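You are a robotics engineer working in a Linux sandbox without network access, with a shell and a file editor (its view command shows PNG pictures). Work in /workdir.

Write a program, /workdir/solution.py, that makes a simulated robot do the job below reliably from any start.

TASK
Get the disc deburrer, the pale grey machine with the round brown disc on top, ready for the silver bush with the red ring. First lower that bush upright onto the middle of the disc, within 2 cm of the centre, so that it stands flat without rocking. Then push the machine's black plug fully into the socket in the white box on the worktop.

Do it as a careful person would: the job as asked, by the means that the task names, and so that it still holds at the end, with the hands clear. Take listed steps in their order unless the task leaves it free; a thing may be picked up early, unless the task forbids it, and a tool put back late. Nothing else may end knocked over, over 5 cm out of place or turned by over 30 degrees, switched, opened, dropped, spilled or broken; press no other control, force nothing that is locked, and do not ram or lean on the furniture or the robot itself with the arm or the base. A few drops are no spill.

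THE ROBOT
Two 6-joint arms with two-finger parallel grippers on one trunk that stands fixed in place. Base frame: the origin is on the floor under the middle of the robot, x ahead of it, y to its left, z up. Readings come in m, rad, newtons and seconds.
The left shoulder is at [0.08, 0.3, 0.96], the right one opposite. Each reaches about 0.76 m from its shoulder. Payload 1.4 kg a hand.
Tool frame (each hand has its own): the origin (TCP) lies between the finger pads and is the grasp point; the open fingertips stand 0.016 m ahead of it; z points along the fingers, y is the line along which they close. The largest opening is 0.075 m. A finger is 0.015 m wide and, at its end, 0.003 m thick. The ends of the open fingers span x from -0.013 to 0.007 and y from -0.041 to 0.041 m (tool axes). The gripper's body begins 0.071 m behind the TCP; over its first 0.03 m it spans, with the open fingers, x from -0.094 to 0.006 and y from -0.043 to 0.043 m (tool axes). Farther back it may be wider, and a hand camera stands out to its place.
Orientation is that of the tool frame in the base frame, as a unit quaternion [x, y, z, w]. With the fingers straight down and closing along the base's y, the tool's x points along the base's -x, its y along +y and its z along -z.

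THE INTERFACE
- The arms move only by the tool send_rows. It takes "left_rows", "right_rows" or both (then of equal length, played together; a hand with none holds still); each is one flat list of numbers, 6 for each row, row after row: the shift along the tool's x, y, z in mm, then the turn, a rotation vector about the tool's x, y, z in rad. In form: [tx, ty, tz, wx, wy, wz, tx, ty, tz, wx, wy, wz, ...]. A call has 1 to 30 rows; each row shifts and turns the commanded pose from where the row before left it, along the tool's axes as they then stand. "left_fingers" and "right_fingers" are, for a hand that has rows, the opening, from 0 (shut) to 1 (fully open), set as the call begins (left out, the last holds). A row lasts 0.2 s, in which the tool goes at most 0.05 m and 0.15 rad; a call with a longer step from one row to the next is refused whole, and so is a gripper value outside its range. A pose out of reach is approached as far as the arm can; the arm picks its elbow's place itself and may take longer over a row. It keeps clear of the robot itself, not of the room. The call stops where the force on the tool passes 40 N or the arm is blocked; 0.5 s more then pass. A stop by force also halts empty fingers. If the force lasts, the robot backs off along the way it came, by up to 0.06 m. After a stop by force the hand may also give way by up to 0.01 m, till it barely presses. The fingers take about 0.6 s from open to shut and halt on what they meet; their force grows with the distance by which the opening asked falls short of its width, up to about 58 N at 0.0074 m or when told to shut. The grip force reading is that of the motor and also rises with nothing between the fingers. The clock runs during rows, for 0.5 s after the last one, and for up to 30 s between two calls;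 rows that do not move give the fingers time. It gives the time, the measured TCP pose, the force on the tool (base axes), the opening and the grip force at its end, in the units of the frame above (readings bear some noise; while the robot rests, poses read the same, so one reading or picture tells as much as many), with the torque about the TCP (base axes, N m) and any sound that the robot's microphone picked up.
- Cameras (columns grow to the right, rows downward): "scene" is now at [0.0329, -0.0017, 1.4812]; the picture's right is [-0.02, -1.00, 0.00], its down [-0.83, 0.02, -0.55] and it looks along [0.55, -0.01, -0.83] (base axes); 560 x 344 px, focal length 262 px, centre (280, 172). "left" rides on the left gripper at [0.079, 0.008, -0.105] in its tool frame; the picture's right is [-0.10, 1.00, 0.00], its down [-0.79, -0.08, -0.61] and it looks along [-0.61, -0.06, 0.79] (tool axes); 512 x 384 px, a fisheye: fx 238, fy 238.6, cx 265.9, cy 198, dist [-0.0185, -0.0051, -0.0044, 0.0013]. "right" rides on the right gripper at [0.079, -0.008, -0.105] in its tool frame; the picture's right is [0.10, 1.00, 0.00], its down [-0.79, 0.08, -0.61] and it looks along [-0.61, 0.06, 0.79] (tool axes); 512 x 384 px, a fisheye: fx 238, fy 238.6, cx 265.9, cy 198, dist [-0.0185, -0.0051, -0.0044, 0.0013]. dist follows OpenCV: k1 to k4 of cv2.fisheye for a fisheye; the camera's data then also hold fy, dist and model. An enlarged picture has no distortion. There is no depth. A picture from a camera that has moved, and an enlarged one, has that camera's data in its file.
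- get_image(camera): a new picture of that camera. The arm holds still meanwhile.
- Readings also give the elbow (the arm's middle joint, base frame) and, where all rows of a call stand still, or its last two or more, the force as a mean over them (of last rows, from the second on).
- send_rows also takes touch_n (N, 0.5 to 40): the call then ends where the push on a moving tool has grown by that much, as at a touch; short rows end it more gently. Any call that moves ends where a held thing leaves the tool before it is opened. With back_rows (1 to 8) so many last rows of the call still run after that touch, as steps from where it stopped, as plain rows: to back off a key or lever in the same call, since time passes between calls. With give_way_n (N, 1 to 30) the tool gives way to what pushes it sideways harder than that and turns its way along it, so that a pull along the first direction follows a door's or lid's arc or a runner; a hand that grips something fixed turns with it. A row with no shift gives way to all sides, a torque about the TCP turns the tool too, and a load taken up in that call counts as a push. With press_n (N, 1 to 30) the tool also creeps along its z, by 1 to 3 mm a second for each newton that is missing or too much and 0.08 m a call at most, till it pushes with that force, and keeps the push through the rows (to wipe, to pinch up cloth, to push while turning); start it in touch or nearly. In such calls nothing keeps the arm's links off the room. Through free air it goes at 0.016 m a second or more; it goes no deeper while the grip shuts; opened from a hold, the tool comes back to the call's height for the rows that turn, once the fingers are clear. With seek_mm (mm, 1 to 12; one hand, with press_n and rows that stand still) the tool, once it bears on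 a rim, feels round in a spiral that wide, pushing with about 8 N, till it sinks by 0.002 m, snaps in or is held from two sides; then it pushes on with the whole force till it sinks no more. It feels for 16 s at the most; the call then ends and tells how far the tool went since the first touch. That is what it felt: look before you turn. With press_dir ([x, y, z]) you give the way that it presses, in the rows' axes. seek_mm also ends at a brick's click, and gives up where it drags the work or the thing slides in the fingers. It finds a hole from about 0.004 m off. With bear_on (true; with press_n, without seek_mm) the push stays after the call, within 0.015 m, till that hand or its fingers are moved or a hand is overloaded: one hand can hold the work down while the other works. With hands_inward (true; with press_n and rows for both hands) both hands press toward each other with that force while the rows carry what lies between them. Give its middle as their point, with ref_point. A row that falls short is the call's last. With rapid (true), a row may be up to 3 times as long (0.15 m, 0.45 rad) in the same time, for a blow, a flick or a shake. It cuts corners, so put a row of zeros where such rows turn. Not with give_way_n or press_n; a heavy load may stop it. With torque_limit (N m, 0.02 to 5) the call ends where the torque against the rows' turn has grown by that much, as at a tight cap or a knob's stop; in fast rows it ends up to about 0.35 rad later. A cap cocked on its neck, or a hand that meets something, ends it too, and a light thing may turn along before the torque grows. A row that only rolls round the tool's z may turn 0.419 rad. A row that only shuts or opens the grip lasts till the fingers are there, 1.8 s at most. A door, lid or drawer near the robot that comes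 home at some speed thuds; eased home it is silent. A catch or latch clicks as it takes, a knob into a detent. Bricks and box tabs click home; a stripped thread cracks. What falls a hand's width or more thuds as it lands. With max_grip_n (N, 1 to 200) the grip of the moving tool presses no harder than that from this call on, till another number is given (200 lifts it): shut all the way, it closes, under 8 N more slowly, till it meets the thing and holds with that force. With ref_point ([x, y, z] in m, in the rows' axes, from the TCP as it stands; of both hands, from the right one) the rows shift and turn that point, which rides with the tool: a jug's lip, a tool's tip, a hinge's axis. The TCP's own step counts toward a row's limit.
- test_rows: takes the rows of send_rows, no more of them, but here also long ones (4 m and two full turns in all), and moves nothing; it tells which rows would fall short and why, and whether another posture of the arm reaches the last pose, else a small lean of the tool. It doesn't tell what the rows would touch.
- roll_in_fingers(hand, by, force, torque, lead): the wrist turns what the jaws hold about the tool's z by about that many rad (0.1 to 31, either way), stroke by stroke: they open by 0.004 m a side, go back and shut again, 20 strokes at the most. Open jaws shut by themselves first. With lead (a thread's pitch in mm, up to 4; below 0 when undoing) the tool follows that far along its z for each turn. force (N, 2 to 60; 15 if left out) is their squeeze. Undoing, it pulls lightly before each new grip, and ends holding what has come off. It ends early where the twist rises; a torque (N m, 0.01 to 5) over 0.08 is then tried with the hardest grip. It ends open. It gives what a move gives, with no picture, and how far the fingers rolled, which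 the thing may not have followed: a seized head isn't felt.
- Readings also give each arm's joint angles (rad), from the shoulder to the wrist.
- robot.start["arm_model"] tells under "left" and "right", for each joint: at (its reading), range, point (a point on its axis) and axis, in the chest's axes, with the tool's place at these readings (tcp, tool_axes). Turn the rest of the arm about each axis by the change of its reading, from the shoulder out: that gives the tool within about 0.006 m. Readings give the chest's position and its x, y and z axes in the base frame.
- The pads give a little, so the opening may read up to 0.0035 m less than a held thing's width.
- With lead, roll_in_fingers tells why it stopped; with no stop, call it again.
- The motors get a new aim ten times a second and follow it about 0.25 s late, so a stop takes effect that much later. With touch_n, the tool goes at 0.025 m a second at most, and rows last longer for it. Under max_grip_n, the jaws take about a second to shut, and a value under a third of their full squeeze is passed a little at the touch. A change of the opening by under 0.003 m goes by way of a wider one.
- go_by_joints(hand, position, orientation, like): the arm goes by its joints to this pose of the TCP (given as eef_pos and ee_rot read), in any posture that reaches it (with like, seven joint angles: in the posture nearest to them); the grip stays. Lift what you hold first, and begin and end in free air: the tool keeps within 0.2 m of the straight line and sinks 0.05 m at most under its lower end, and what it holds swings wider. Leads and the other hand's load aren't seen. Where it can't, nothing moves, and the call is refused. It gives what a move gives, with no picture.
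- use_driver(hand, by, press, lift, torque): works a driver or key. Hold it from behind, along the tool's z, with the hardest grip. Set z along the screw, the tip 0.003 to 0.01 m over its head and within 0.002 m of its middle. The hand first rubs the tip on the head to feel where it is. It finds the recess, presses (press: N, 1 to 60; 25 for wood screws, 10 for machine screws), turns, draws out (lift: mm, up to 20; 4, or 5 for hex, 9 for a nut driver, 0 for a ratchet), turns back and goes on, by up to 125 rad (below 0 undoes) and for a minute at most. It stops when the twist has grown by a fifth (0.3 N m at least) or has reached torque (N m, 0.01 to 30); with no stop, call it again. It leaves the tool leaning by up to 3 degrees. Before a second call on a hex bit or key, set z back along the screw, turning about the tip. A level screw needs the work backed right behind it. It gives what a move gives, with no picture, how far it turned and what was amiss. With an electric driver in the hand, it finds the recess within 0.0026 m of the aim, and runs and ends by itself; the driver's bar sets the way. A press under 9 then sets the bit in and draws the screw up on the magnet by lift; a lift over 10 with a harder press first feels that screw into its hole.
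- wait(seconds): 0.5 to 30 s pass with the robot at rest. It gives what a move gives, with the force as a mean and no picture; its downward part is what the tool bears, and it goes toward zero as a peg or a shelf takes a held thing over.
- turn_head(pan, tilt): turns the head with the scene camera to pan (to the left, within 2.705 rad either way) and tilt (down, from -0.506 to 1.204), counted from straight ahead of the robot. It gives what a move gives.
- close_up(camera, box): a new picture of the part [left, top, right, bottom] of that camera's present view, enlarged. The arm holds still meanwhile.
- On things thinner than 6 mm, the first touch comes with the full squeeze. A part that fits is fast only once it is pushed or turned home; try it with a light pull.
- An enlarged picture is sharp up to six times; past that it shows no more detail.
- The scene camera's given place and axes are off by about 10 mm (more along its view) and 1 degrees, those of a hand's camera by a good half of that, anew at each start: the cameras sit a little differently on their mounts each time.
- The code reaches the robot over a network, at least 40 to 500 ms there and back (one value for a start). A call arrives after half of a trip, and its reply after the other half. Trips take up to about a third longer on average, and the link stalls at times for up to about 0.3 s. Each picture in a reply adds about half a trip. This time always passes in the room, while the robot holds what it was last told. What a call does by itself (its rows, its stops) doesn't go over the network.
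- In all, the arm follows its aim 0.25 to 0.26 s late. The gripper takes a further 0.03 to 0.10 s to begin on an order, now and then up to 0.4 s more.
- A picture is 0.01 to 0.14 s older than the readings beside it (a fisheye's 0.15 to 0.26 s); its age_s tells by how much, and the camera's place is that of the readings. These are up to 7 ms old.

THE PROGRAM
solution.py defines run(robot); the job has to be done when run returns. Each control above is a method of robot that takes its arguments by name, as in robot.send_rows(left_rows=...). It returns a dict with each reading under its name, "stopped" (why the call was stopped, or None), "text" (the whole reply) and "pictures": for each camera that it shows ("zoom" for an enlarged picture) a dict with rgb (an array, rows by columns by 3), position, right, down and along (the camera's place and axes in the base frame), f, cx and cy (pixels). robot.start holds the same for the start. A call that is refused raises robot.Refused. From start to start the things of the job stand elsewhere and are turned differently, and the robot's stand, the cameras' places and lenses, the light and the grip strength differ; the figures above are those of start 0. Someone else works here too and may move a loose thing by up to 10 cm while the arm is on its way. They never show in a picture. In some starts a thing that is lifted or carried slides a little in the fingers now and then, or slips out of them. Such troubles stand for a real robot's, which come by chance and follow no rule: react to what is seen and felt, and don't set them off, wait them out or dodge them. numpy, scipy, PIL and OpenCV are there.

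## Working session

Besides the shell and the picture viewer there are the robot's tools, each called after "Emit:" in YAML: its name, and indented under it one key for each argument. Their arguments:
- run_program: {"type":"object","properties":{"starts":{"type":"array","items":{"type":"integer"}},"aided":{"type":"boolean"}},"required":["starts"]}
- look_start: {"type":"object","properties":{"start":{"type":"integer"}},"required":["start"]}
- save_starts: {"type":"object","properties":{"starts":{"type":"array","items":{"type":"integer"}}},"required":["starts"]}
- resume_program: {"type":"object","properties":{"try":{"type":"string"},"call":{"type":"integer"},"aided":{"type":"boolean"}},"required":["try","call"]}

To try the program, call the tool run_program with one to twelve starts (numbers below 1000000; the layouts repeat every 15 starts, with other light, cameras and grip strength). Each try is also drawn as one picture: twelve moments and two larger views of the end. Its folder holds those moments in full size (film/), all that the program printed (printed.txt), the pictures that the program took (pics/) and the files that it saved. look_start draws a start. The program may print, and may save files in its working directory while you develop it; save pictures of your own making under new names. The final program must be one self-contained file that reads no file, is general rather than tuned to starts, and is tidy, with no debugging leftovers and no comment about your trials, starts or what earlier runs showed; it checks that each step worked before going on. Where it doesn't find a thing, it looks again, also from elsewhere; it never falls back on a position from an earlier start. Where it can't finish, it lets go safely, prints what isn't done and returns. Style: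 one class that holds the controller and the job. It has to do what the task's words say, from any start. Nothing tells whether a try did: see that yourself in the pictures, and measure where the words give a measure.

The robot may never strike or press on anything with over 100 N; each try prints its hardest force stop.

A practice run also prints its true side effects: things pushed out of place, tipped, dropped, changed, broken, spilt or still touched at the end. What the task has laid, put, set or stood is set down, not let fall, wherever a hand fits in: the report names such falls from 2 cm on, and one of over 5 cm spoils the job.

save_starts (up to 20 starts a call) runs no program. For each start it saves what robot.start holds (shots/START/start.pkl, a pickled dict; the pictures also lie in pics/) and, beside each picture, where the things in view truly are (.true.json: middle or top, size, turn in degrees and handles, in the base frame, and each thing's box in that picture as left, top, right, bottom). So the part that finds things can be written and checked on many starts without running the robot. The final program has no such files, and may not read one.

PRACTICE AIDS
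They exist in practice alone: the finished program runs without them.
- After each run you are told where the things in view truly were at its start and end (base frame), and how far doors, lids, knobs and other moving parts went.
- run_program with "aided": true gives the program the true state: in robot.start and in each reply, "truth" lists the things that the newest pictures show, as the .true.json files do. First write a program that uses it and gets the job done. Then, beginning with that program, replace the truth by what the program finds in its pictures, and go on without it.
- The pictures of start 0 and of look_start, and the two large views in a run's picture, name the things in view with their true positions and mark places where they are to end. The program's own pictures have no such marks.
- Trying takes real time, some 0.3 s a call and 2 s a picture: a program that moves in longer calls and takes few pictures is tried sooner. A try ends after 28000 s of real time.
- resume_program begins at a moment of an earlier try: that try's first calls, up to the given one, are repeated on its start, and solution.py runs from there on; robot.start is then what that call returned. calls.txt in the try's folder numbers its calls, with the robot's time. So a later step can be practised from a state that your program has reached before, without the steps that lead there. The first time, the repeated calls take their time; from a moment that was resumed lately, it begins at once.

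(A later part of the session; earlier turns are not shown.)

```bash
cd /workdir/dev; ls; wc -l p?.py devtail.py; cat mk.sh
```

```text
all.png
base.py
data.py
devtail.py
dv.py
exp1.py
exp2.py
exp3.py
exp4.py
exp5.py
exp6.py
geo.py
ident.py
kin.py
mk.sh
ov.py
p1.py
p2.py
p3.py
p4.py
p5.py
p6.py
plugs.pkl
reach.py
show.py
t.png
t2.png
t_all.py
t_bush.py
t_col.py
t_lay.py
t_mach.py
t_plan.py
t_plug.py
t_plug2.py
t_plug3.py
t_reach.py
t_reach_b.py
t_seam.py
t_site.py
t_sock.py
t_sock2.py
t_sock3.py
t_stick.py
t_tip.py
tile.py
vis.py
z0.png
  239 p1.py
  227 p2.py
   73 p3.py
  237 p4.py
  116 p5.py
  282 p6.py
   89 devtail.py
 1263 total
#!/bin/bash
# usage: mk.sh < "def main(job)" : dev build
cd /workdir/dev; cat p1.py p2.py p3.py p4.py $(ls p5.py p6.py 2>/dev/null) devtail.py - > /workdir/solution.py; python3 -m py_compile /workdir/solution.py
```

```bash
cd /workdir/dev; cat p1.py p2.py
```

```text
"""Stand the red-ringed bush on the deburrer's disc, then push the deburrer's plug into its socket."""
import itertools

import cv2
import numpy as np
from numpy.linalg import inv, norm
from scipy.spatial.transform import Rotation

X, Y, Z = np.eye(3)
DARK, BRIGHT, EITHER, LINE, RED = 1, -1, 0, 2, 3    # what an outline's inside is like; LINE is a thin dark line
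NOTHING = dict(pose=None, score=0.0, shown=0.0, length=0.0)


# ---------------------------------------------------------------- geometry (poses are 4 x 4; all of it broadcasts)

def unit(v):
    return v / (norm(v, axis=-1, keepdims=True) + 1e-12)


def turn(vector):
    return Rotation.from_rotvec(np.reshape(vector, (-1, 3))).as_matrix().reshape(np.shape(vector)[:-1] + (3, 3))


def about(axis, degrees):
    return turn(np.multiply.outer(np.radians(degrees), axis))


def pose(place, R=np.eye(3)):
    P = np.zeros(np.broadcast_shapes(np.shape(place)[:-1], R.shape[:-2]) + (4, 4))
    P[..., :3, :3], P[..., :3, 3], P[..., 3, 3] = R, place, 1
    return P


def at(P):
    return P[..., :3, 3]


def axes(P):
    return P[..., :3, :3]


def apply(P, points):
    return points @ axes(P).swapaxes(-1, -2) + (at(P) if np.ndim(points) == 1 else at(P)[..., None, :])


def moved(P, shift, angle=np.zeros(3)):
    """P shifted, and turned about its own origin, both in base axes."""
    return pose(at(P) + shift, turn(angle) @ axes(P))


def twist(A, B):
    """The shift and the turn that take pose A to pose B."""
    R = axes(B) @ axes(A).swapaxes(-1, -2)
    angle = Rotation.from_matrix(R.reshape(-1, 3, 3)).as_rotvec().reshape(R.shape[:-1])
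    return np.concatenate([at(B) - at(A), angle], -1)


def grid(*ranges):
    return np.stack(np.meshgrid(*ranges, indexing="ij"), -1).reshape(-1, len(ranges))


def shades(box, eye, points):
    """Whether a box (pose, half sizes) lies between the eye and the points."""
    eye, points = apply(inv(box[0]), eye[..., None, :]), apply(inv(box[0]), points)
    a, b = [(side * np.array(box[1]) - eye) / (points - eye + 1e-12) for side in (-1, 1)]
    near, far = np.minimum(a, b).max(-1), np.maximum(a, b).min(-1)
    return (near < far) & (near < 1) & (far > 0)


def distance(box, points):
    """Signed distance of points from a box."""
    d = np.abs(apply(inv(box[0]), points)) - box[1]
    return norm(np.maximum(d, 0), axis=-1) + np.minimum(d.max(-1), 0)


def spread(shift, degrees):
    """Standard deviations of a pose."""
    return np.r_[np.broadcast_to(shift, 3), np.radians(np.broadcast_to(degrees, 3))]


# ---------------------------------------------------------------- pictures

def camera(picture):
    rgb = cv2.GaussianBlur(picture["rgb"].astype(np.float32), (0, 0), 0.9)
    R = Rotation.from_matrix(np.array([picture[k] for k in ("right", "down", "along")]).T).as_matrix()
    return dict(pose=pose(picture["position"], R), f=picture["f"], centre=np.array([picture["cx"], picture["cy"]]),
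                size=np.array(rgb.shape[1::-1]), rgb=rgb, grey=rgb.mean(2) + 12, screens=[],
                red=(rgb[..., 0] - rgb[..., 1:].max(2)) / (rgb[..., 0] + 25))


def project(cam, points):
    d = (points - at(cam["pose"])) @ axes(cam["pose"])
    return cam["centre"] + cam["f"] * d[..., :2] / np.maximum(d[..., 2:], 1e-3)


def ray(cam, uv):
    d = (uv - cam["centre"]) / cam["f"]
    return unit(np.concatenate([d, np.ones_like(d[..., :1])], -1)) @ axes(cam["pose"]).T


def on_level(cam, uv, z):
    d = ray(cam, uv)
    return at(cam["pose"]) + d * (z - cam["pose"][2, 3]) / d[..., 2:]


def scale(cam, point):
    """Pixels to the metre at a point."""
    return cam["f"] / np.maximum((point - at(cam["pose"])) @ cam["pose"][:3, 2], 1e-3)


def within(cam, uv, margin=3):
    return ((uv > margin) & (uv < cam["size"] - 1 - margin)).all(-1)


def sample(image, uv):
    spots = np.resize(uv.astype(np.float32), (uv.size // 1024 + 1, 512, 2))
    values = cv2.remap(image, spots, None, cv2.INTER_LINEAR, borderMode=cv2.BORDER_REPLICATE)
    return values.reshape((-1,) + image.shape[2:])[:uv.size // 2].reshape(uv.shape[:-1] + image.shape[2:])


# ---------------------------------------------------------------- outlines
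# An outline has one row for each point: place, tangent, outward direction, kind and weight, in the thing's frame.

def outline(points, tangent, outward, kind, weight=1.0):
    parts = [np.broadcast_to(v, points.shape) for v in (points, tangent, outward)]
    return np.concatenate(parts + [np.broadcast_to(v, points.shape[:-1])[..., None] for v in (kind, weight)], -1)


def joined(*parts):
    lead = np.broadcast_shapes(*[p.shape[:-2] for p in parts])
    return np.concatenate([np.broadcast_to(p, lead + p.shape[-2:]) for p in parts], -2)


def circle(centre, radius, n, kind, axis=Z):
    out = about(axis, np.arange(n) * 360 / n) @ X
    return outline(centre + radius * out, np.cross(axis, out), out, kind)


def rod(eye, start, end, radius, n, kind):
    """The two flanks of a cylinder."""
    along = unit(end - start)
    side = unit(np.cross(along, start - eye))[..., None, :]
    return joined(*[outline(np.linspace(start, end, n) + radius * out, along, out, kind) for out in (side, -side)])


def block(eye, centre, half, radius, n, kind):
    """The silhouette of a box with rounded edges."""
    inner, parts = np.array(half) - radius, []
    for k, sa, sb in itertools.product(range(3), (1, -1), (1, -1)):
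        e, a, b = np.roll(np.eye(3), -k, 0) * [[1], [sa], [sb]]
        middle, count = centre + inner * (a + b), max(2, round(n * inner[k] / inner.max()))
        flanks = rod(eye, middle - inner * e, middle + inner * e, radius, count, kind)
        flanks = np.where((flanks[..., :1, 6:9] @ (a + b) > 0)[..., None], flanks[..., :count, :], flanks[..., count:, :])
        flanks[..., 10] = (flanks[..., 6:9] @ a >= 0) & (flanks[..., 6:9] @ b >= 0)
        parts.append(flanks)
    return joined(*parts)


def seen_as(cam, shape, P):
    """A thing's outline at pose P: points, pixels, pixel normals, their change with a shift, kinds and weights."""
    eye = at(cam["pose"])
    rows = shape(apply(inv(P), eye))
    points, R = apply(P, rows[..., :3]), axes(P).swapaxes(-1, -2)
    plane = np.cross(rows[..., 3:6] @ R, points - eye)
    plane *= np.sign((plane * (rows[..., 6:9] @ R)).sum(-1, keepdims=True) + 1e-15)
    normal = plane @ cam["pose"][:3, :2]
    gain = plane / (norm(normal, axis=-1, keepdims=True) + 1e-12) * scale(cam, points)[..., None]
    uv = project(cam, points)
    shown = within(cam, uv)
    for box in cam["screens"]:
        shown &= ~shades((box[0], np.add(box[1], 0.0015)), eye, points)
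    weight = rows[..., 10] * norm(plane, axis=-1) / norm(points - eye, axis=-1)
    return points, uv, unit(normal), gain, rows[..., 9], weight * shown, weight


def nearest_edges(cam, uv, normal, kind, reach, width, weak=0.015):
    """For each point, the way along its normal to the best edge of its kind, and that edge's strength (0 to 1)."""
    s = np.arange(-2 * (reach + width + 1), 2 * (reach + width + 1) + 1) / 2
    spots = uv[:, None] + s[:, None] * normal[:, None]
    side = 1.5 * normal[:, None, ::-1] * (1, -1)
    grey, red = [sum(sample(cam[key], spots + k * side) for k in (-1, 0, 1)) / 3 for key in ("grey", "red")]
    level = np.where(kind[:, None] == RED, -red, grey / grey.mean(1, keepdims=True))
    slope = np.roll(level, -2, 1) - np.roll(level, 2, 1)
    left, right = np.roll(level, 2 * width, 1), np.roll(level, -2 * width, 1)
    dip = 1.5 * (np.minimum(left, right) - level)
    r = np.select([kind[:, None] == LINE, kind[:, None] == EITHER], [dip, np.abs(slope)], np.sign(kind)[:, None] * slope)
    before, after = np.roll(r, 1, 1), np.roll(r, -1, 1)
    peak = (r >= before) & (r > after) & (r > weak) & (np.abs(s) <= reach)
    merit = peak * r / (np.abs(r) + 4 * weak) * np.exp(-(s / reach) ** 2)
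    best = np.arange(len(uv)), merit.argmax(1)
    a, b, c = before[best], r[best], after[best]
    way = s[best[1]] + np.clip(0.25 * (a - c) / np.minimum(a - 2 * b + c, -1e-9), -0.25, 0.25)
    return way, peak[best] * b / (np.abs(b) + 2 * weak)


def fit(cam, shape, P, sigma, reach=0.005, prior=None):
    """Draw an outline onto the picture's edges, from pose P on, held to the prior pose by the deviations sigma."""
    prior, hold = P if prior is None else prior, np.diag(sigma ** -2.0) if sigma.ndim == 1 else inv(sigma @ sigma.T)
    pixels = scale(cam, at(P))
    for span in np.ceil(np.geomspace(max(2, reach * pixels), 2, 7)).astype(int):
        points, uv, normal, gain, kind, weight, whole = seen_as(cam, shape, P)
        use = weight > 0
        if use.sum() < 8:
            return NOTHING
        way, strength = nearest_edges(cam, uv[use], normal[use], kind[use], span, max(2, round(0.0007 * pixels)))
        J = np.hstack([gain[use], np.cross(points[use] - at(P), gain[use])])
        x = np.zeros(6)
        for width in np.geomspace(span, max(0.8, span / 5), 6):
            w = weight[use] * strength / (1 + ((way - J @ x) / width) ** 2) ** 2 / max(1, span / 3) ** 2 / 2
            info = J.T @ (w[:, None] * J)
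            x = np.linalg.solve(info + hold, J.T @ (w * way) + hold @ twist(P, prior))
        P = moved(P, x[:3], x[3:])
    met = strength * np.exp(-((way - J @ x) / max(1.5, 0.0005 * pixels)) ** 2)
    return dict(pose=P, score=np.average(met, weights=weight[use]), shown=weight.sum() / whole.sum(),
                length=weight.sum(), info=info)


def merit(found):
    return (found["score"] - G['b1']) * found["length"]


def likeliest(cam, shape, poses, count, blur=0.0009, boost=1):
    """Of many poses, some unlike ones whose outlines run best along the picture's edges."""
    pixels = np.median(scale(cam, at(poses)))
    soft = cv2.GaussianBlur(np.log(cam["grey"]), (0, 0), blur * pixels)
    slopes = np.dstack(np.gradient(soft)[::-1]) * blur * pixels
    scores = []
    for part in np.array_split(poses, len(poses) // 2000 + 1):
        _, uv, normal, _, kind, weight, _ = seen_as(cam, shape, part)
        slope = sample(slopes, uv)
        size = norm(slope, axis=-1)
        cosine = (slope * normal).sum(-1) / (size + 1e-9)
        met = np.where((np.abs(kind) == 1) & (kind * cosine < 0), 0, cosine ** 8) * size / (size + 0.04)
        scores.append(((met - G['b2']) * weight).sum(-1))
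    left, chosen = poses[np.argsort(-np.concatenate(scores) * boost)[:2000]], []
    while len(left) and len(chosen) < count:
        chosen.append(left[0])
        left = left[norm(twist(left[0], left) / spread(0.006, 18), axis=1) > 1]
    return chosen


# ---------------------------------------------------------------- the things (sizes in m)
G = dict(seam=-0.0085, pin=0.0024, pw=0.6, b1=0.35, b2=0.1, sw=1.0, e1=0.2, e2=0.3, e3=1, px=0.0177, py=0.0197, pz=0.012, pr=0.0056, ta=0.5, sr=0.0053, sl=0.033, sz=0.0018, s0=0.022,
         dr=0.058, hx=0.0067, gr=0.0643, gz=-0.006, gb=-0.011, mx=0.0795, my=0.0847, mt=-0.0112, mr=0.012, mc=0.0,
         bn=0.013, bb=0.0175, bh=0.057, bs=0.032, bo=0.00465, r0=0.0446, r1=0.0495, bt=0.0127)
PINS = 0.0312   # from the middle of the plug's body to the tips of its pins
GRIP = 0.006 * Z    # where the fingers hold the plug, in the tool frame
CORD_ROOT = np.array([0.058, -0.085, -0.076])   # where the cord leaves the machine
CORD = 0.125    # how far the plug's end of the cord may go from there
BUSH_WEIGHT = 4.3
NECK = 0.051    # where the bush is held, above its foot


def blobs(mask):
    """The pixels of each connected patch, the largest first."""
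    count, labels, stats, _ = cv2.connectedComponentsWithStats(mask.astype(np.uint8))
    for k in sorted(range(1, count), key=lambda k: -stats[k, 4])[:8]:
        yield np.argwhere(labels == k)[:, ::-1].astype(float)


def facing(rows, eye):
    """Of a circle round an upright cylinder, the half toward the eye."""
    front = ((eye[..., None, :] - rows[..., :3]) * rows[..., 6:9]).sum(-1) > 0.25 * norm(eye[..., None, :2], axis=-1)
    return outline(rows[..., :3] + 0 * eye[..., None, :], rows[..., 3:6], rows[..., 6:9], rows[..., 9], front * rows[..., 10])


def machine_outline(eye):
    """Origin: the middle of the disc's top."""
    case = block(eye, (G['mt'] - 0.04) * Z + G['mc'] * X, (G['mx'], G['my'], 0.04), G['mr'], 30, EITHER)
    case[..., 10] *= (case[..., 2] > -0.075) & ~shades((pose(-0.006 * Z), (0.064, 0.064, 0.006)), eye, case[..., :3])
    return joined(case, circle(0 * Z, G['dr'], 48, EITHER), circle(0 * Z, G['hx'], 12, BRIGHT),
                  facing(circle(G['gb'] * Z, G['gr'], 64, DARK), eye))


def find_discs(cam):
    """Where the middle of a round, level, brown disc may be."""
    r, g, b = np.moveaxis(cam["rgb"] / np.percentile(cam["rgb"], 90, (0, 1)), 2, 0)
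    brown = (r - b > 0.13 * (r + 0.1)) & (g > 0.53 * r) & (g > 0.93 * b) & (r < 0.85)
    for pixels in blobs(cv2.morphologyEx(brown.astype(np.uint8), cv2.MORPH_OPEN, np.ones((3, 3)))):
        rim = cv2.convexHull(pixels.astype(np.float32))[:, 0]
        if len(rim) > 7 and (ray(cam, rim)[:, 2] < -0.1).all():
            eye = at(cam["pose"])
            flat = on_level(cam, rim, eye[2] - 1)[:, :2].astype(np.float32)
            middle, radius = cv2.minEnclosingCircle(flat)
            if cv2.contourArea(flat) > 0.75 * np.pi * radius ** 2:
                place = eye + (np.r_[middle, eye[2] - 1] - eye) * G['dr'] / radius
                if 0.6 < place[2] < 1.25:
                    yield place


def find_machine(cam, expected, sigma, span=0.04):
    """The machine, from the white nut in the middle of its disc, within span of where it is expected."""
    pixels, eye = scale(cam, at(expected)), at(cam["pose"])
    brown = (cam["rgb"][..., 0] - cam["rgb"][..., 2]) / (cam["rgb"][..., 0] + 25)
    nut = cv2.GaussianBlur(brown, (0, 0), 0.012 * pixels) - cv2.GaussianBlur(brown, (0, 0), 0.002 * pixels)
    nut *= cv2.GaussianBlur(cam["grey"], (0, 0), 0.002 * pixels) > cv2.GaussianBlur(cam["grey"], (0, 0), 0.012 * pixels)
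    spots = peaks(nut, 0.01 * pixels, 0.03)
    spots = spots[norm(spots - project(cam, at(expected)), axis=1) < span * pixels][:4]
    places = eye + ray(cam, spots)[:, None] * (norm(at(expected) - eye) + np.linspace(-span, span, 9))[:, None]
    tilts = about(cam["pose"][:3, 0], np.array([-1.5, -0.75, 0, 0.75, 1.5]) * np.degrees(sigma[3]))
    turns = about(Z, np.array([-1.5, -0.75, 0, 0.75, 1.5]) * np.degrees(sigma[5]))
    poses = pose(places.reshape(-1, 1, 1, 3), tilts[:, None] @ turns @ axes(expected)).reshape(-1, 4, 4)
    guesses = [expected] + (likeliest(cam, machine_outline, poses, 4, 0.002) if len(poses) else [])
    return max((fit(cam, machine_outline, P, sigma, 0.006, expected) for P in guesses), key=merit)


def peaks(image, apart, least):
    """The pixels where an image has a local maximum, the highest first."""
    spots = np.argwhere((image == cv2.dilate(image, np.ones((int(apart) | 1,) * 2))) & (image > least))
    return spots[np.argsort(-image[tuple(spots.T)]), ::-1].astype(float)


def socket_outline(eye):
    """Origin: the middle of the plate's top; the holes lie along y."""
    rim = block(eye, -0.005 * Z, (0.042, 0.042, 0.005), 0.003, 24, EITHER)
    rim[..., 10] *= (rim[..., 2] > -0.004) & (np.abs(rim[..., 5]) < 0.5)
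    holes = [circle(side * 0.0095 * Y, 0.0028, 16, DARK) for side in (1, -1)]
    seams = [outline(out * 0.042 + np.linspace(-0.034, 0.034, 16)[:, None] * along + G['seam'] * Z + 0 * eye[..., None, :], along,
                     -Z, LINE, (eye @ out - 0.042 > 0.6 * eye[..., 2])[..., None]) for out, along in ((-X, Y), (Y, X), (-Y, X))]
    return joined(rim, circle(0 * Z, 0.02485, 48, LINE), *holes, *seams)


def find_socket(cam, expected, sigma, span=0.05):
    """The socket, from a pair of dark spots on a light ground, within span of where it is expected."""
    pixels, eye, grey = scale(cam, at(expected)), at(cam["pose"]), np.log(cam["grey"])
    disc = cv2.getStructuringElement(cv2.MORPH_ELLIPSE, (int(0.011 * pixels) | 1,) * 2)
    ground = cv2.morphologyEx(grey, cv2.MORPH_CLOSE, disc)
    dark = cv2.GaussianBlur(ground - grey, (0, 0), 0.001 * pixels) * (ground > np.percentile(grey, 98) - 0.6)
    spots = peaks(dark, 0.005 * pixels, 0.03)
    spots = spots[norm(spots - project(cam, at(expected)), axis=1) < (span + 0.01) * pixels][:150]
    rays, poses = ray(cam, spots), []
    for tilt in about(cam["pose"][:3, 0], np.array([-1.5, -0.75, 0, 0.75, 1.5]) * np.degrees(sigma[3])):
        R = tilt @ axes(expected)
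        flat = rays / np.maximum(-rays @ R[:, 2:], 0.02)
        a, b = np.triu_indices(len(flat), 1)
        line = (flat[a] - flat[b]) @ R
        places = eye + (flat[a] + flat[b]) / 2 * 0.019 / norm(line, axis=1, keepdims=True)
        angles = (np.degrees(np.arctan2(line[:, 1], line[:, 0])) % 180) - 90
        off = places - at(expected)
        near = (norm(off, axis=1) < span) & (np.abs(off[:, 2]) < 0.06) & (np.abs(angles) < 3 * np.degrees(sigma[5]) + 5)
        poses += list(pose(places[near], R @ about(Z, angles[near])))
    offsets = np.arange(-0.012, 0.013, 0.001)
    guesses = likeliest(cam, socket_outline, moved(expected, grid(offsets, offsets) @ cam["pose"][:3, :2].T), 2)
    guesses += likeliest(cam, socket_outline, np.array(poses), 4) if poses else []
    return max((fit(cam, socket_outline, P, sigma, 0.004, expected) for P in guesses), key=merit)


def bush_outline(eye):
    """Origin: the middle of the foot."""
    bands = [facing(circle(h * Z, G['bn'], 32, RED), eye) for h in (G['r0'], G['r1'])]
    bands[0][..., 6:9], bands[1][..., 6:9] = -Z, Z
    top = joined(circle(G['bh'] * Z, G['bo'], 12, DARK), circle(G['bh'] * Z, G['bt'], 24, EITHER))
    top = outline(top[:, :3] + 0 * eye[..., None, :], top[:, 3:6], top[:, 6:9], top[:, 9],
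                  eye[..., 2:] - G['bh'] > 0.15 * norm(eye, axis=-1, keepdims=True))
    return joined(rod(eye, 0.002 * Z, G['bs'] * Z, G['bb'], 12, EITHER), rod(eye, 0.04 * Z, 0.055 * Z, G['bn'], 8, EITHER),
                  facing(circle(0.0005 * Z, G['bb'], 32, EITHER), eye), top, *bands)


def find_bush(cam, poses, sigma):
    """The likeliest of these poses of the bush: red on its ring, and neither above nor below it."""
    toward = apply(inv(poses), at(cam["pose"]))
    around = about(Z, np.degrees(np.arctan2(toward[:, 1:2], toward[:, :1])) + (-45, -20, 0, 20, 45)) @ X * G['bn']
    below, ring, above = [project(cam, apply(poses, around + h * Z)) for h in (0.041, 0.047, 0.053)]
    red = sample(cam["red"], ring)
    band = np.minimum(red - sample(cam["red"], below), red - sample(cam["red"], above)).mean(1) * within(cam, ring).all(1)
    poses = poses[band > max(0.06, 0.5 * band.max())]
    guesses = likeliest(cam, bush_outline, poses, 4) if len(poses) else []
    return max((fit(cam, bush_outline, P, sigma, 0.004) for P in guesses), key=merit, default=NOTHING)


def find_bin(cam, table, R, height=0.09):
    """A box, turned like R, round the largest red thing on the worktop."""
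    for pixels in blobs(cam["red"] > 0.3):
        ends = [on_level(cam, pixels, z) @ R for z in (table, table + height)]
        low, high = np.max([e.min(0) for e in ends], 0)[:2], np.min([e.max(0) for e in ends], 0)[:2]
        if (high - low > 0.05).all():
            return [(pose(np.r_[(R @ np.r_[low + high, 0])[:2] / 2, table + height / 2], R), np.r_[high - low, height] / 2)]
    return []


def plug_body(eye, n=5):
    half = np.array([G['px'], G['py'], G['pz']]); inner = half - G['pr']
    parts = [block(eye, 0 * Z, half, G['pr'], n, EITHER)]
    for side, along in ((X, Y), (-X, Y), (Y, X), (-Y, X)):
        middle = inner * (side + Z) + G['pr'] * (np.sin(G['ta']) * side + np.cos(G['ta']) * Z)
        shown = ((eye - middle) @ side > 0.25 * norm(eye, axis=-1)) & (eye[..., 2] - middle[2] > 0.15 * norm(eye, axis=-1))
        points = np.linspace(middle - inner * along, middle + inner * along, n) + 0 * eye[..., None, :]
        parts.append(outline(points, along, side - Z, BRIGHT, 0.6 * shown[..., None]))
    return joined(*parts)


def plug_stub(eye):
    stub = rod(eye, -G['s0'] * Y + G['sz'] * Z, -G['sl'] * Y + G['sz'] * Z, G['sr'], 7, EITHER)
    stub = joined(stub, circle(-G['sl'] * Y + G['sz'] * Z, G['sr'], 12, EITHER, Y) + 0 * eye[..., None, :1])
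    stub[..., 10] *= G['sw'] * ~shades((np.eye(4), (G['px'], G['py'], G['pz'])), eye, stub[..., :3])
    return stub


def plug_outline(eye):
    body = plug_body(eye, 16)
    body[..., 10] *= ~shades((pose(-0.028 * Y + G['sz'] * Z), (0.005, 0.009, 0.005)), eye, body[..., :3])
    pins = joined(*[rod(eye, np.array([x, 0, -0.013]), np.array([x, 0, -0.028]), G['pin'], 9, EITHER) for x in (-0.0095, 0.0095)])
    pins[..., 10] *= G['pw'] * ~shades((np.eye(4), (G['px'], G['py'], G['pz'])), eye, pins[..., :3])
    return joined(body, plug_stub(eye), pins)


def leanings(most, step):
    """Turns about level axes, up to so many degrees."""
    steps = np.arange(-most, most + 1, step)
    turns = grid(steps, steps, [0])
    return turn(np.radians(turns[norm(turns, axis=1) <= most]))


def resting(places, R):
    """Poses of the plug, turned by each R, with its lowest point at each place's height."""
    ends = np.vstack([grid((-0.0095, 0.0095), [0], [-PINS]), grid((-0.018, 0.018), (-0.02, 0.02), (-0.012, 0.012))])
    R = R.reshape(-1, 3, 3)
    return pose(places[:, None] - (R[:, 2] @ ends.T).min(1)[:, None] * Z, R).reshape(-1, 4, 4)


def plainness(cam, poses, white, stub=False):
    """How far the faces of a plug at these poses would be dark, colourless and even (0 to 1)."""
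    eye, half, spots = at(cam["pose"]), np.array([G['px'], G['py'], G['pz']]), grid([1], (-1, 0, 1), (-1, 0, 1))
    toward = unit(((eye - at(poses))[:, None] @ axes(poses))[:, 0])
    faces = np.array([np.roll(spots, k, 1) * (half - 0.006 * (np.arange(3) != k)) for k in range(3)])
    points = apply(poses, (faces * np.sign(toward)[:, None, None]).reshape(-1, 27, 3))
    uv = project(cam, points)
    weight = np.repeat(np.abs(toward) / half, 9, 1) * within(cam, uv)
    for box in cam["screens"]:
        weight *= ~shades(box, eye, points)
    if stub:
        weight *= ~shades((poses[0] @ pose(-0.028 * Y + G['sz'] * Z), (0.007, 0.009, 0.007)), eye, points)
    colour = (sample(cam["rgb"], uv).reshape(-1, 3, 9, 3) + 10) / (white + 10)
    level = colour.mean(-1)
    odd = (np.log(level / np.median(level, -1, keepdims=True)) / G['e1']) ** 2 + (np.ptp(colour, axis=-1) / level / G['e2']) ** 2
    return ((np.exp(-odd) * (level < 0.62)).reshape(-1, 27) * weight).sum(1) / (weight.sum(1) + 1e-9)


def find_plug(cam, poses, white, sigma, expected=np.eye(4), trust=0.0):
    """The likeliest of these poses of the plug; little lean from the expected pose counts, and by trust, little turn."""
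    poses = poses[sample(cam["grey"], project(cam, at(poses))) < 0.65 * white.mean()]
    if not len(poses):
        return NOTHING
    plain = np.concatenate([plainness(cam, part, white) for part in np.array_split(poses, len(poses) // 5000 + 1)])
    use = plain >= 0.6 * plain.max()
    guesses = likeliest(cam, plug_body, poses[use], 8, 0.0011, (plain * (1 - tilt(inv(expected) @ poses) / 200))[use])
    fits = [fit(cam, plug_outline, P @ pose(0 * Z, R), sigma, 0.003) for P in guesses for R in about(Z, np.arange(4) * 90)]
    fits.append(fit(cam, plug_outline, expected, sigma, 0.003))
    for found in fits:
        found["worth"] = -np.inf
        if found["score"]:
            change, found["plain"] = inv(expected) @ found["pose"], plainness(cam, found["pose"][None], white, True)[0]
            found["worth"] = merit(found) * found["plain"] - 0.15 * tilt(change) + trust * (change[1, 1] - 1)
    global ALL; ALL = fits
    return max(fits, key=lambda found: found["worth"])


def find_fingertip(cam, tip, direction):
    """The pixel where a dark finger ends, near the tip's expected place."""
    uv, pixels = project(cam, tip), scale(cam, tip)
    along = unit(project(cam, tip + 0.001 * direction) - uv)
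    off = norm(np.dstack(np.indices(cam["grey"].shape)[::-1]) - uv, axis=2) / pixels
    dark, light = np.percentile(cam["grey"][off < 0.022], [2, 70])
    for finger in blobs((cam["grey"] < (dark + light) / 2) & (off < 0.04) & (light > 2 * dark)):
        end = finger[finger @ along > (finger @ along).max() - 0.001 * pixels]
        return end.mean(0) + along * ((end @ along).max() - end.mean(0) @ along)
```

```bash
cd /workdir/dev; cat p3.py p4.py
```

```text
# ---------------------------------------------------------------- the arm and the hand

JOINTS = [0, 1, 3, 4, 5, 6]                         # the readings that are real joints
STIFFNESS = np.array([80, 80, 80, 10, 10, 10.0])    # N m / rad
GIVE = 0.0004                                       # m / N: how far the arm bends without the readings showing it
FULL = 0.075                                        # the widest opening


def hand_pose(place, azimuth, lean, roll=0):
    """Fingers leaning forward from straight down, toward the azimuth; without roll they close level (degrees)."""
    return pose(place, about(Z, azimuth) @ about(X, roll) @ about(-Y, lean) @ np.diag([-1.0, 1, -1]))


def heading(direction):
    return np.degrees(np.arctan2(direction[..., 1], direction[..., 0]))


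def tilt(P):
    return np.degrees(np.arccos(np.clip(P[..., 2, 2], -1, 1)))


def levelled(P):
    """P set upright by the least turn."""
    axis = np.cross(P[..., :3, 2], Z)
    return moved(P, 0, unit(axis) * np.radians(tilt(P))[..., None])


def forward(arm, q):
    """The tool's pose and Jacobian at joint angles q."""
    P, points, lines = np.eye(4), [], []
    for k in range(6):
        points.append(apply(P, arm["point"][k]) + 0 * q[..., :3])
        lines.append(axes(P) @ arm["axis"][k] + 0 * q[..., :3])
        R = turn((q[..., k, None] - arm["at"][k]) * arm["axis"][k])
        P = P @ pose(arm["point"][k] - R @ arm["point"][k], R)
    P, points, lines = P @ arm["tool"], np.stack(points, -2), np.stack(lines, -2)
    return P, np.concatenate([np.cross(lines, at(P)[..., None, :] - points), lines], -1).swapaxes(-1, -2)


def solve(arm, goals):
    """Joint angles for these poses, and how far (rad) they stay from their limits: negative where out of reach."""
    low, high = arm["range"].T + [[0, 0, 0.53, 0, 0, 0], [0] * 6]
    q, weight = arm["at"] + 0 * at(goals)[..., :1], np.array([1, 1, 1, 0.2, 0.2, 0.2])
    for _ in range(25):
        P, J = forward(arm, q)
        miss, J = twist(P, goals) * weight, J * weight[:, None]
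        step = np.linalg.solve(J.swapaxes(-1, -2) @ J + 1e-4 * np.eye(6), J.swapaxes(-1, -2) @ miss[..., None])[..., 0]
        q = np.clip(q + step / np.maximum(1, np.abs(step).max(-1, keepdims=True) / 0.4), low, high)
    return q, np.minimum(q - low, high - q).min(-1) - 50 * norm(miss, axis=-1)


def hand_points(width):
    """Points on the fingers, the gripper's body and its camera, in the tool frame."""
    z, share, outer, side = grid(np.linspace(0.016, -0.06, 9), (0, 0.33, 0.67, 1), (0, 1), (1, -1)).T
    back = np.interp(z, (-0.045, -0.035, 0.016), (-0.093, -0.06, -0.005))
    fingers = np.stack([0.007 + share * (back - 0.007), side * outer * (0.008 - 0.31 * z), z], 1)
    body = grid((-0.094, -0.044, 0.006), (-0.045, 0, 0.045), (-0.071, -0.1, -0.15))
    points = np.vstack([fingers, body, grid((0.071, 0.093), (-0.02, 0.02), (-0.101, -0.123)), [[0.04, 0, -0.112]]])
    return points + np.multiply.outer(width, np.outer(np.r_[side, np.zeros(len(points) - len(side))], Y / 2))


def clearance(poses, width, boxes):
    points = apply(poses, hand_points(width))
    return np.min([distance(box, points).min(-1) for box in boxes], 0)


def arm_model(start, hand):
    model, chest = start["arm_model"][hand], pose(start["chest position"], np.transpose(start["chest axes"]))
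    part = {key: np.array(model[key], float)[JOINTS] for key in ("at", "range", "point", "axis")}
    tool = pose(model["tcp"], Rotation.from_matrix(np.transpose(model["tool_axes"])).as_matrix())
    return dict(part, point=apply(chest, part["point"]), axis=unit(part["axis"] @ axes(chest).T), tool=chest @ tool)


class Job:
    """Moves both arms and does the job. Places are given in the frame that the head's camera sees."""

    def __init__(self, robot):
        self.robot, self.now = robot, dict(robot.start)
        self.wide = robot.start["pictures"]["scene"]
        hands = ("left", "right")
        self.arm = {hand: arm_model(robot.start, hand) for hand in hands}
        self.aim = {hand: self.read(hand) for hand in hands}        # the commanded pose
        self.home = dict(self.aim)
        self.fisheye = {hand: robot.start["pictures"][hand] for hand in hands}
        self.mount = {hand: inv(self.read(hand)) @ camera(self.fisheye[hand])["pose"] for hand in hands}
        self.lens_shift = {hand: np.zeros(3) for hand in hands}     # where its camera truly sits on the hand
        self.fault = {hand: np.zeros(9) for hand in hands}          # errors of six joints and of the frame's origin
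        self.doubt = {hand: np.diag(np.r_[np.radians([1, 1, 1.5, 3.5, 3, 2.5]), [0.015] * 3] ** 2) for hand in hands}
        self.force = dict.fromkeys(hands, 0.0)                      # upward, N
        self.boxes, self.white, self.snapped, self.plug = {}, {}, False, np.eye(4)

    # ------------------------------------------------------------ moving

    def read(self, hand):
        return pose(self.now[hand + "_eef_pos"], Rotation.from_quat(self.now[hand + "_ee_rot"]).as_matrix())

    def joints(self, hand):
        return np.array(self.now[hand + "_joint angles"])[JOINTS]

    def width(self, hand):
        return self.now[hand + "_gripper_width"]

    def effect(self, hand, q):
        """How the nine errors shift and turn the tool."""
        return np.hstack([forward(self.arm[hand], q)[1], np.eye(6, 3)])

    def where(self, hand):
        """The tool's pose, corrected by what its camera has seen."""
        off = self.effect(hand, self.joints(hand)) @ self.fault[hand]
        return moved(self.read(hand), off[:3], off[3:])

    def send(self, hand, aims, opening=None, **options):
        """Play one row to each of these commanded poses. Tells whether all were played."""
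        if opening is not None:
            options[hand + "_fingers"] = float(np.clip(opening / FULL, 0, 1))
        for first in range(0, len(aims), 30):
            part, before = np.array(aims[first:first + 30]), self.joints(hand)
            steps = twist(np.eye(4), inv(np.concatenate([[self.aim[hand]], part[:-1]])) @ part)
            reply = self.robot.send_rows(**{hand + "_rows": (steps * spread(1000, np.degrees(1))).ravel().tolist()}, **options)
            self.now.update(reply)
            self.snapped |= "snap" in str(reply.get("heard"))
            self.doubt[hand] += np.diag(np.r_[0.03 * (self.joints(hand) - before), 0, 0, 0] ** 2)
            if reply["stopped"] or any("out of reach" in key for key in reply):
                self.aim[hand], self.force[hand] = self.read(hand), 0.0
                return False
            self.aim[hand] = part[-1]
        return True

    def glide(self, hand, aims, speed=0.15, **options):
        """Take the command through these poses on straight lines, easing in and out, and rest."""
        rows = [self.aim[hand]]
        for aim in aims:
            way = twist(rows[-1], aim)
            seconds = 1.5 * max(norm(way[:3]) / speed, norm(way[3:]) / min(0.65, 6 * speed), 0.1)
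            share = np.linspace(0, 1, int(seconds / 0.2) + 2)[1:, None]
            share = share ** 2 * (3 - 2 * share)
            rows += list(moved(rows[-1], share * way[:3], share * way[3:]))
        return self.send(hand, rows[1:] + rows[-1:], **options)

    def aim_for(self, hand, goal):
        """The command under which the tool truly stands at the goal and exerts the force that is set."""
        q = solve(self.arm[hand], goal)[0]
        off = self.effect(hand, q) @ self.fault[hand]
        return self.loaded(hand, moved(goal, -off[:3], -off[3:]), q, self.force[hand] * Z)

    def loaded(self, hand, aim, q, force):
        """A command with the lead that the soft joints, at angles q, need for this force."""
        P, J = forward(self.arm[hand], q)
        lead = twist(P, forward(self.arm[hand], q + J[:3].T @ force / STIFFNESS)[0])
        return moved(aim, lead[:3], lead[3:])

    def exert(self, hand, force, **options):
        """Make the tool bear a weight where it is, or with a negative force, press down."""
        change, self.force[hand] = force - self.force[hand], force
        return self.glide(hand, [self.loaded(hand, self.aim[hand], self.joints(hand), change * Z)], **options)

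    def ease(self, hand):
        """Go from pressing to barely touching, without lifting what was pressed."""
        here, self.force[hand] = moved(self.where(hand), -GIVE * self.force[hand] * Z), -1.5
        self.go(hand, here)

    def go(self, hand, *goals, **options):
        return self.glide(hand, [self.aim_for(hand, goal) for goal in goals], **options)

    def settle(self, hand, goal, within=0.0015, tries=6, point=np.zeros(3), speed=0.05):
        """Lead the command beyond the goal till the soft joints have brought a point of the tool there."""
        for done in range(tries + 1):
            miss = twist(self.where(hand) @ pose(point), goal @ pose(point))
            if norm(miss[:3] / within) < 1 and norm(miss[3:]) < 0.02:
                return True
            aim = moved(self.aim[hand] @ pose(point), miss[:3], miss[3:]) @ pose(-point)
            if done == tries or norm(at(aim) - at(self.aim_for(hand, goal))) > 0.04 or not self.glide(hand, [aim], speed):
                return False

    def fingers(self, hand, opening, **options):
        self.send(hand, [self.aim[hand]] * 4, opening, **options)
        return self.width(hand)

    def slack(self, hand, poses):
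        arm = dict(self.arm[hand], at=self.arm[hand]["at"] - self.fault[hand][:6])
        return solve(arm, moved(poses, -self.fault[hand][6:]))[1]

    def reachable(self, hand, goal, point=np.zeros(3)):
        """The goal, leaned forward about a point of the tool as far as the arm needs."""
        poses = goal @ pose(point, about(-Y, np.arange(0, 31, 2))) @ pose(-point)
        return poses[np.argmax(np.minimum(self.slack(hand, poses), 0.05))]

    def strain(self, hand, poses, opening, rise=0.03):
        """How near these poses, and those a little higher, come to the arm's limits and to the things; 1 is too near."""
        slack = np.minimum(self.slack(hand, poses), self.slack(hand, moved(poses, rise * Z)))
        gap = clearance(poses, opening, self.boxes.values())
        return np.exp((0.05 - np.maximum(slack, -1)) / 0.12) + np.exp((0.002 - gap) / 0.005)

    # ------------------------------------------------------------ looking

    def surface(self, centre, span, step):
        """Points on whatever is uppermost, within span of a centre."""
        offsets = np.arange(-span, span + step / 2, step)
        points = grid(centre[0] + offsets, centre[1] + offsets, [self.table])
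        for P, half in self.boxes.values():
            over = (np.abs(apply(inv(P), points)[:, :2]) < half[:2]).all(1)
            points[over, 2] = np.maximum(points[over, 2], P[2, 3] + half[2])
        return points

    def close_up(self, name, low, high, size):
        low, high = np.clip(low, 0, size - 20), np.clip(high, 20, size)
        box = [int(v) for v in np.r_[low, np.maximum(high, low + 20)]]
        return camera(self.robot.close_up(camera=name, box=box)["pictures"]["zoom"])

    def head_view(self, point, span):
        """An enlarged picture from the head, span metres wide round a point."""
        cam = camera(self.wide)
        half = span / 2 * scale(cam, point) * cam["size"] / cam["size"][0]
        return self.close_up("scene", project(cam, point) - half, project(cam, point) + half, cam["size"])

    def face(self, pan, down):
        self.now.update(self.robot.turn_head(pan=float(pan), tilt=float(down)))
        self.wide = self.robot.get_image(camera="scene")["pictures"]["scene"]

    def hand_view(self, hand, points, margin=0.012):
        """An enlarged picture from a hand that takes in these points."""
        lens, shift = self.fisheye[hand], pose(self.lens_shift[hand])
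        seen = apply(inv(self.where(hand) @ shift @ self.mount[hand]), np.atleast_2d(points))
        angles = np.arccos(unit(seen)[:, 2:]) * unit(seen[:, :2])
        uv, pad = [lens["cx"], lens["cy"]] + lens["f"] * angles, lens["f"] * margin / norm(seen, axis=1, keepdims=True)
        low, high = (uv - pad).min(0), (uv + pad).max(0)
        size = np.array(lens["rgb"].shape[1::-1])
        half = np.clip((high - low).max() / 2, 45, 160)
        middle = np.clip((low + high) / 2, half, size - half)
        cam = self.close_up(hand, middle - half, middle + half, size)
        cam["pose"] = self.where(hand) @ shift @ inv(self.read(hand)) @ cam["pose"]
        return cam

    def calibrate(self, hand, side):
        """Find where the camera sits on the hand, from the open fingertips against the light room."""
        for lean, azimuth in ((70, 0), (75, 20), (75, -20), (65, 35)):
            self.go(hand, hand_pose([0.46, side * 0.28, self.table + 0.23], side * azimuth, lean), opening=FULL)
            tips = apply(self.where(hand), grid([0.007], np.array([-1, 1]) * (self.width(hand) / 2 + 0.0015), [0.016]))
            cam = self.hand_view(hand, tips, 0.025)
            spots = [find_fingertip(cam, tip, axes(self.where(hand)) @ [0.4, 0, 1]) for tip in tips]
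            if all(spot is not None for spot in spots):
                across = np.array([np.eye(3) - np.outer(d, d) for d in ray(cam, np.array(spots))])
                eye = np.linalg.solve(across.sum(0), (across @ tips[..., None]).sum(0)[:, 0])
                if norm(across @ (tips - eye)[..., None], axis=1).max() < 0.0015 and norm(eye - at(cam["pose"])) < 0.03:
                    self.lens_shift[hand] = (eye - at(cam["pose"])) @ axes(self.where(hand))
                    return
        raise RuntimeError(f"the {hand} camera does not show the fingertips")

    def bearings(self, hand, cam, finder, known):
        """Correct the hand's pose, and this picture's, by a fixed thing whose pose is known."""
        doubt = self.doubt[hand] + np.diag(np.r_[np.radians([0.1, 0.1, 0.1, 0.4, 0.3, 0.3]), [0.0015] * 3] ** 2)
        before, H = self.where(hand), self.effect(hand, self.joints(hand))
        H[:3] += np.cross(H[3:].T, at(known) - at(before)).T
        sigma = np.sqrt(np.diag(H @ doubt @ H.T)) + spread(0.004, 1)
        found = finder(cam, known, sigma, min(0.08, 2.5 * sigma[:3].max() + 0.01))
        if found["score"] < 0.5 or found["shown"] < 0.25:
            return False
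        noise = inv(found["info"] + np.diag(spread(0.1, 30) ** -2.0)) + np.diag(spread(0.0002, 0.3) ** 2)
        gain = doubt @ H.T @ inv(H @ doubt @ H.T + noise)
        self.fault[hand] += gain @ twist(found["pose"], known)
        self.doubt[hand] = doubt - gain @ H @ doubt
        cam["pose"] = self.where(hand) @ inv(before) @ cam["pose"]
        return True

    def survey(self):
        """Find the machine, the socket and the bin from the head."""
        for pan, down in ((None, None), (0, 0.8), (0.6, 0.8), (-0.6, 0.8), (0, 0.45), (1.2, 0.8), (-1.2, 0.8)):
            if pan is not None:
                self.face(pan, down)
            for disc in find_discs(camera(self.wide)):
                way = disc - 0.05 * Z - self.wide["position"]
                self.face(np.radians(heading(way)), np.arctan2(-way[2], norm(way[:2])))
                if self.survey_round(disc):
                    return
        raise RuntimeError("the deburrer and its socket are not to be seen")

    def survey_round(self, disc):
        whole = self.head_view(disc - 0.05 * Z, 0.8)
        socket = find_socket(whole, pose(disc - 0.057 * Z), spread((0.3, 0.3, 0.03), (1.5, 1.5, 30)), 0.3)
        if socket["score"] < 0.3:
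            return False
        socket = find_socket(self.head_view(at(socket["pose"]), 0.25), socket["pose"], spread(0.02, (1.5, 1.5, 5)), 0.03)
        if socket["score"] < 0.55:
            return False
        self.socket = levelled(socket["pose"])
        self.table, R = self.socket[2, 3] - 0.039, axes(self.socket)
        cam = self.head_view(disc - 0.03 * Z, 0.4)
        disc = on_level(cam, project(cam, disc), self.table + 0.096)
        machine = find_machine(cam, pose(disc, R), spread((0.02, 0.02, 0.002), (1, 1, 3)), 0.03)
        if machine["score"] < 0.5:
            return False
        self.machine = levelled(machine["pose"])
        self.boxes = dict(table=(self.machine @ pose([0.28, 0, -0.146]), (0.4, 0.6, 0.05)),
                          socket=(self.socket @ pose(-0.0195 * Z), (0.042, 0.042, 0.0195)),
                          case=(self.machine @ pose(-0.0535 * Z), (0.08, 0.085, 0.0425)),
                          disc=(self.machine @ pose(-0.005 * Z), (0.06, 0.06, 0.005)))
        self.boxes.update(zip(["bin"], find_bin(whole, self.table, R)))
        return True

    def raise_hand(self, hand):
        self.glide(hand, [hand_pose(at(self.home[hand]) + [-0.025, 0, 0.095], 0, 15)])

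    def park(self, hand):
        """Take a hand back over the things, to beside its place at the start."""
        here = self.where(hand)
        side = np.sign(self.home[hand][1, 3])
        clear = hand_pose([0.42, side * 0.3, self.table + 0.22], 0, 50)
        self.go(hand, moved(here, max(0, self.table + 0.2 - here[2, 3]) * Z - 0.04 * unit(here[:3, 2] * [1, 1, 0])), clear)
```

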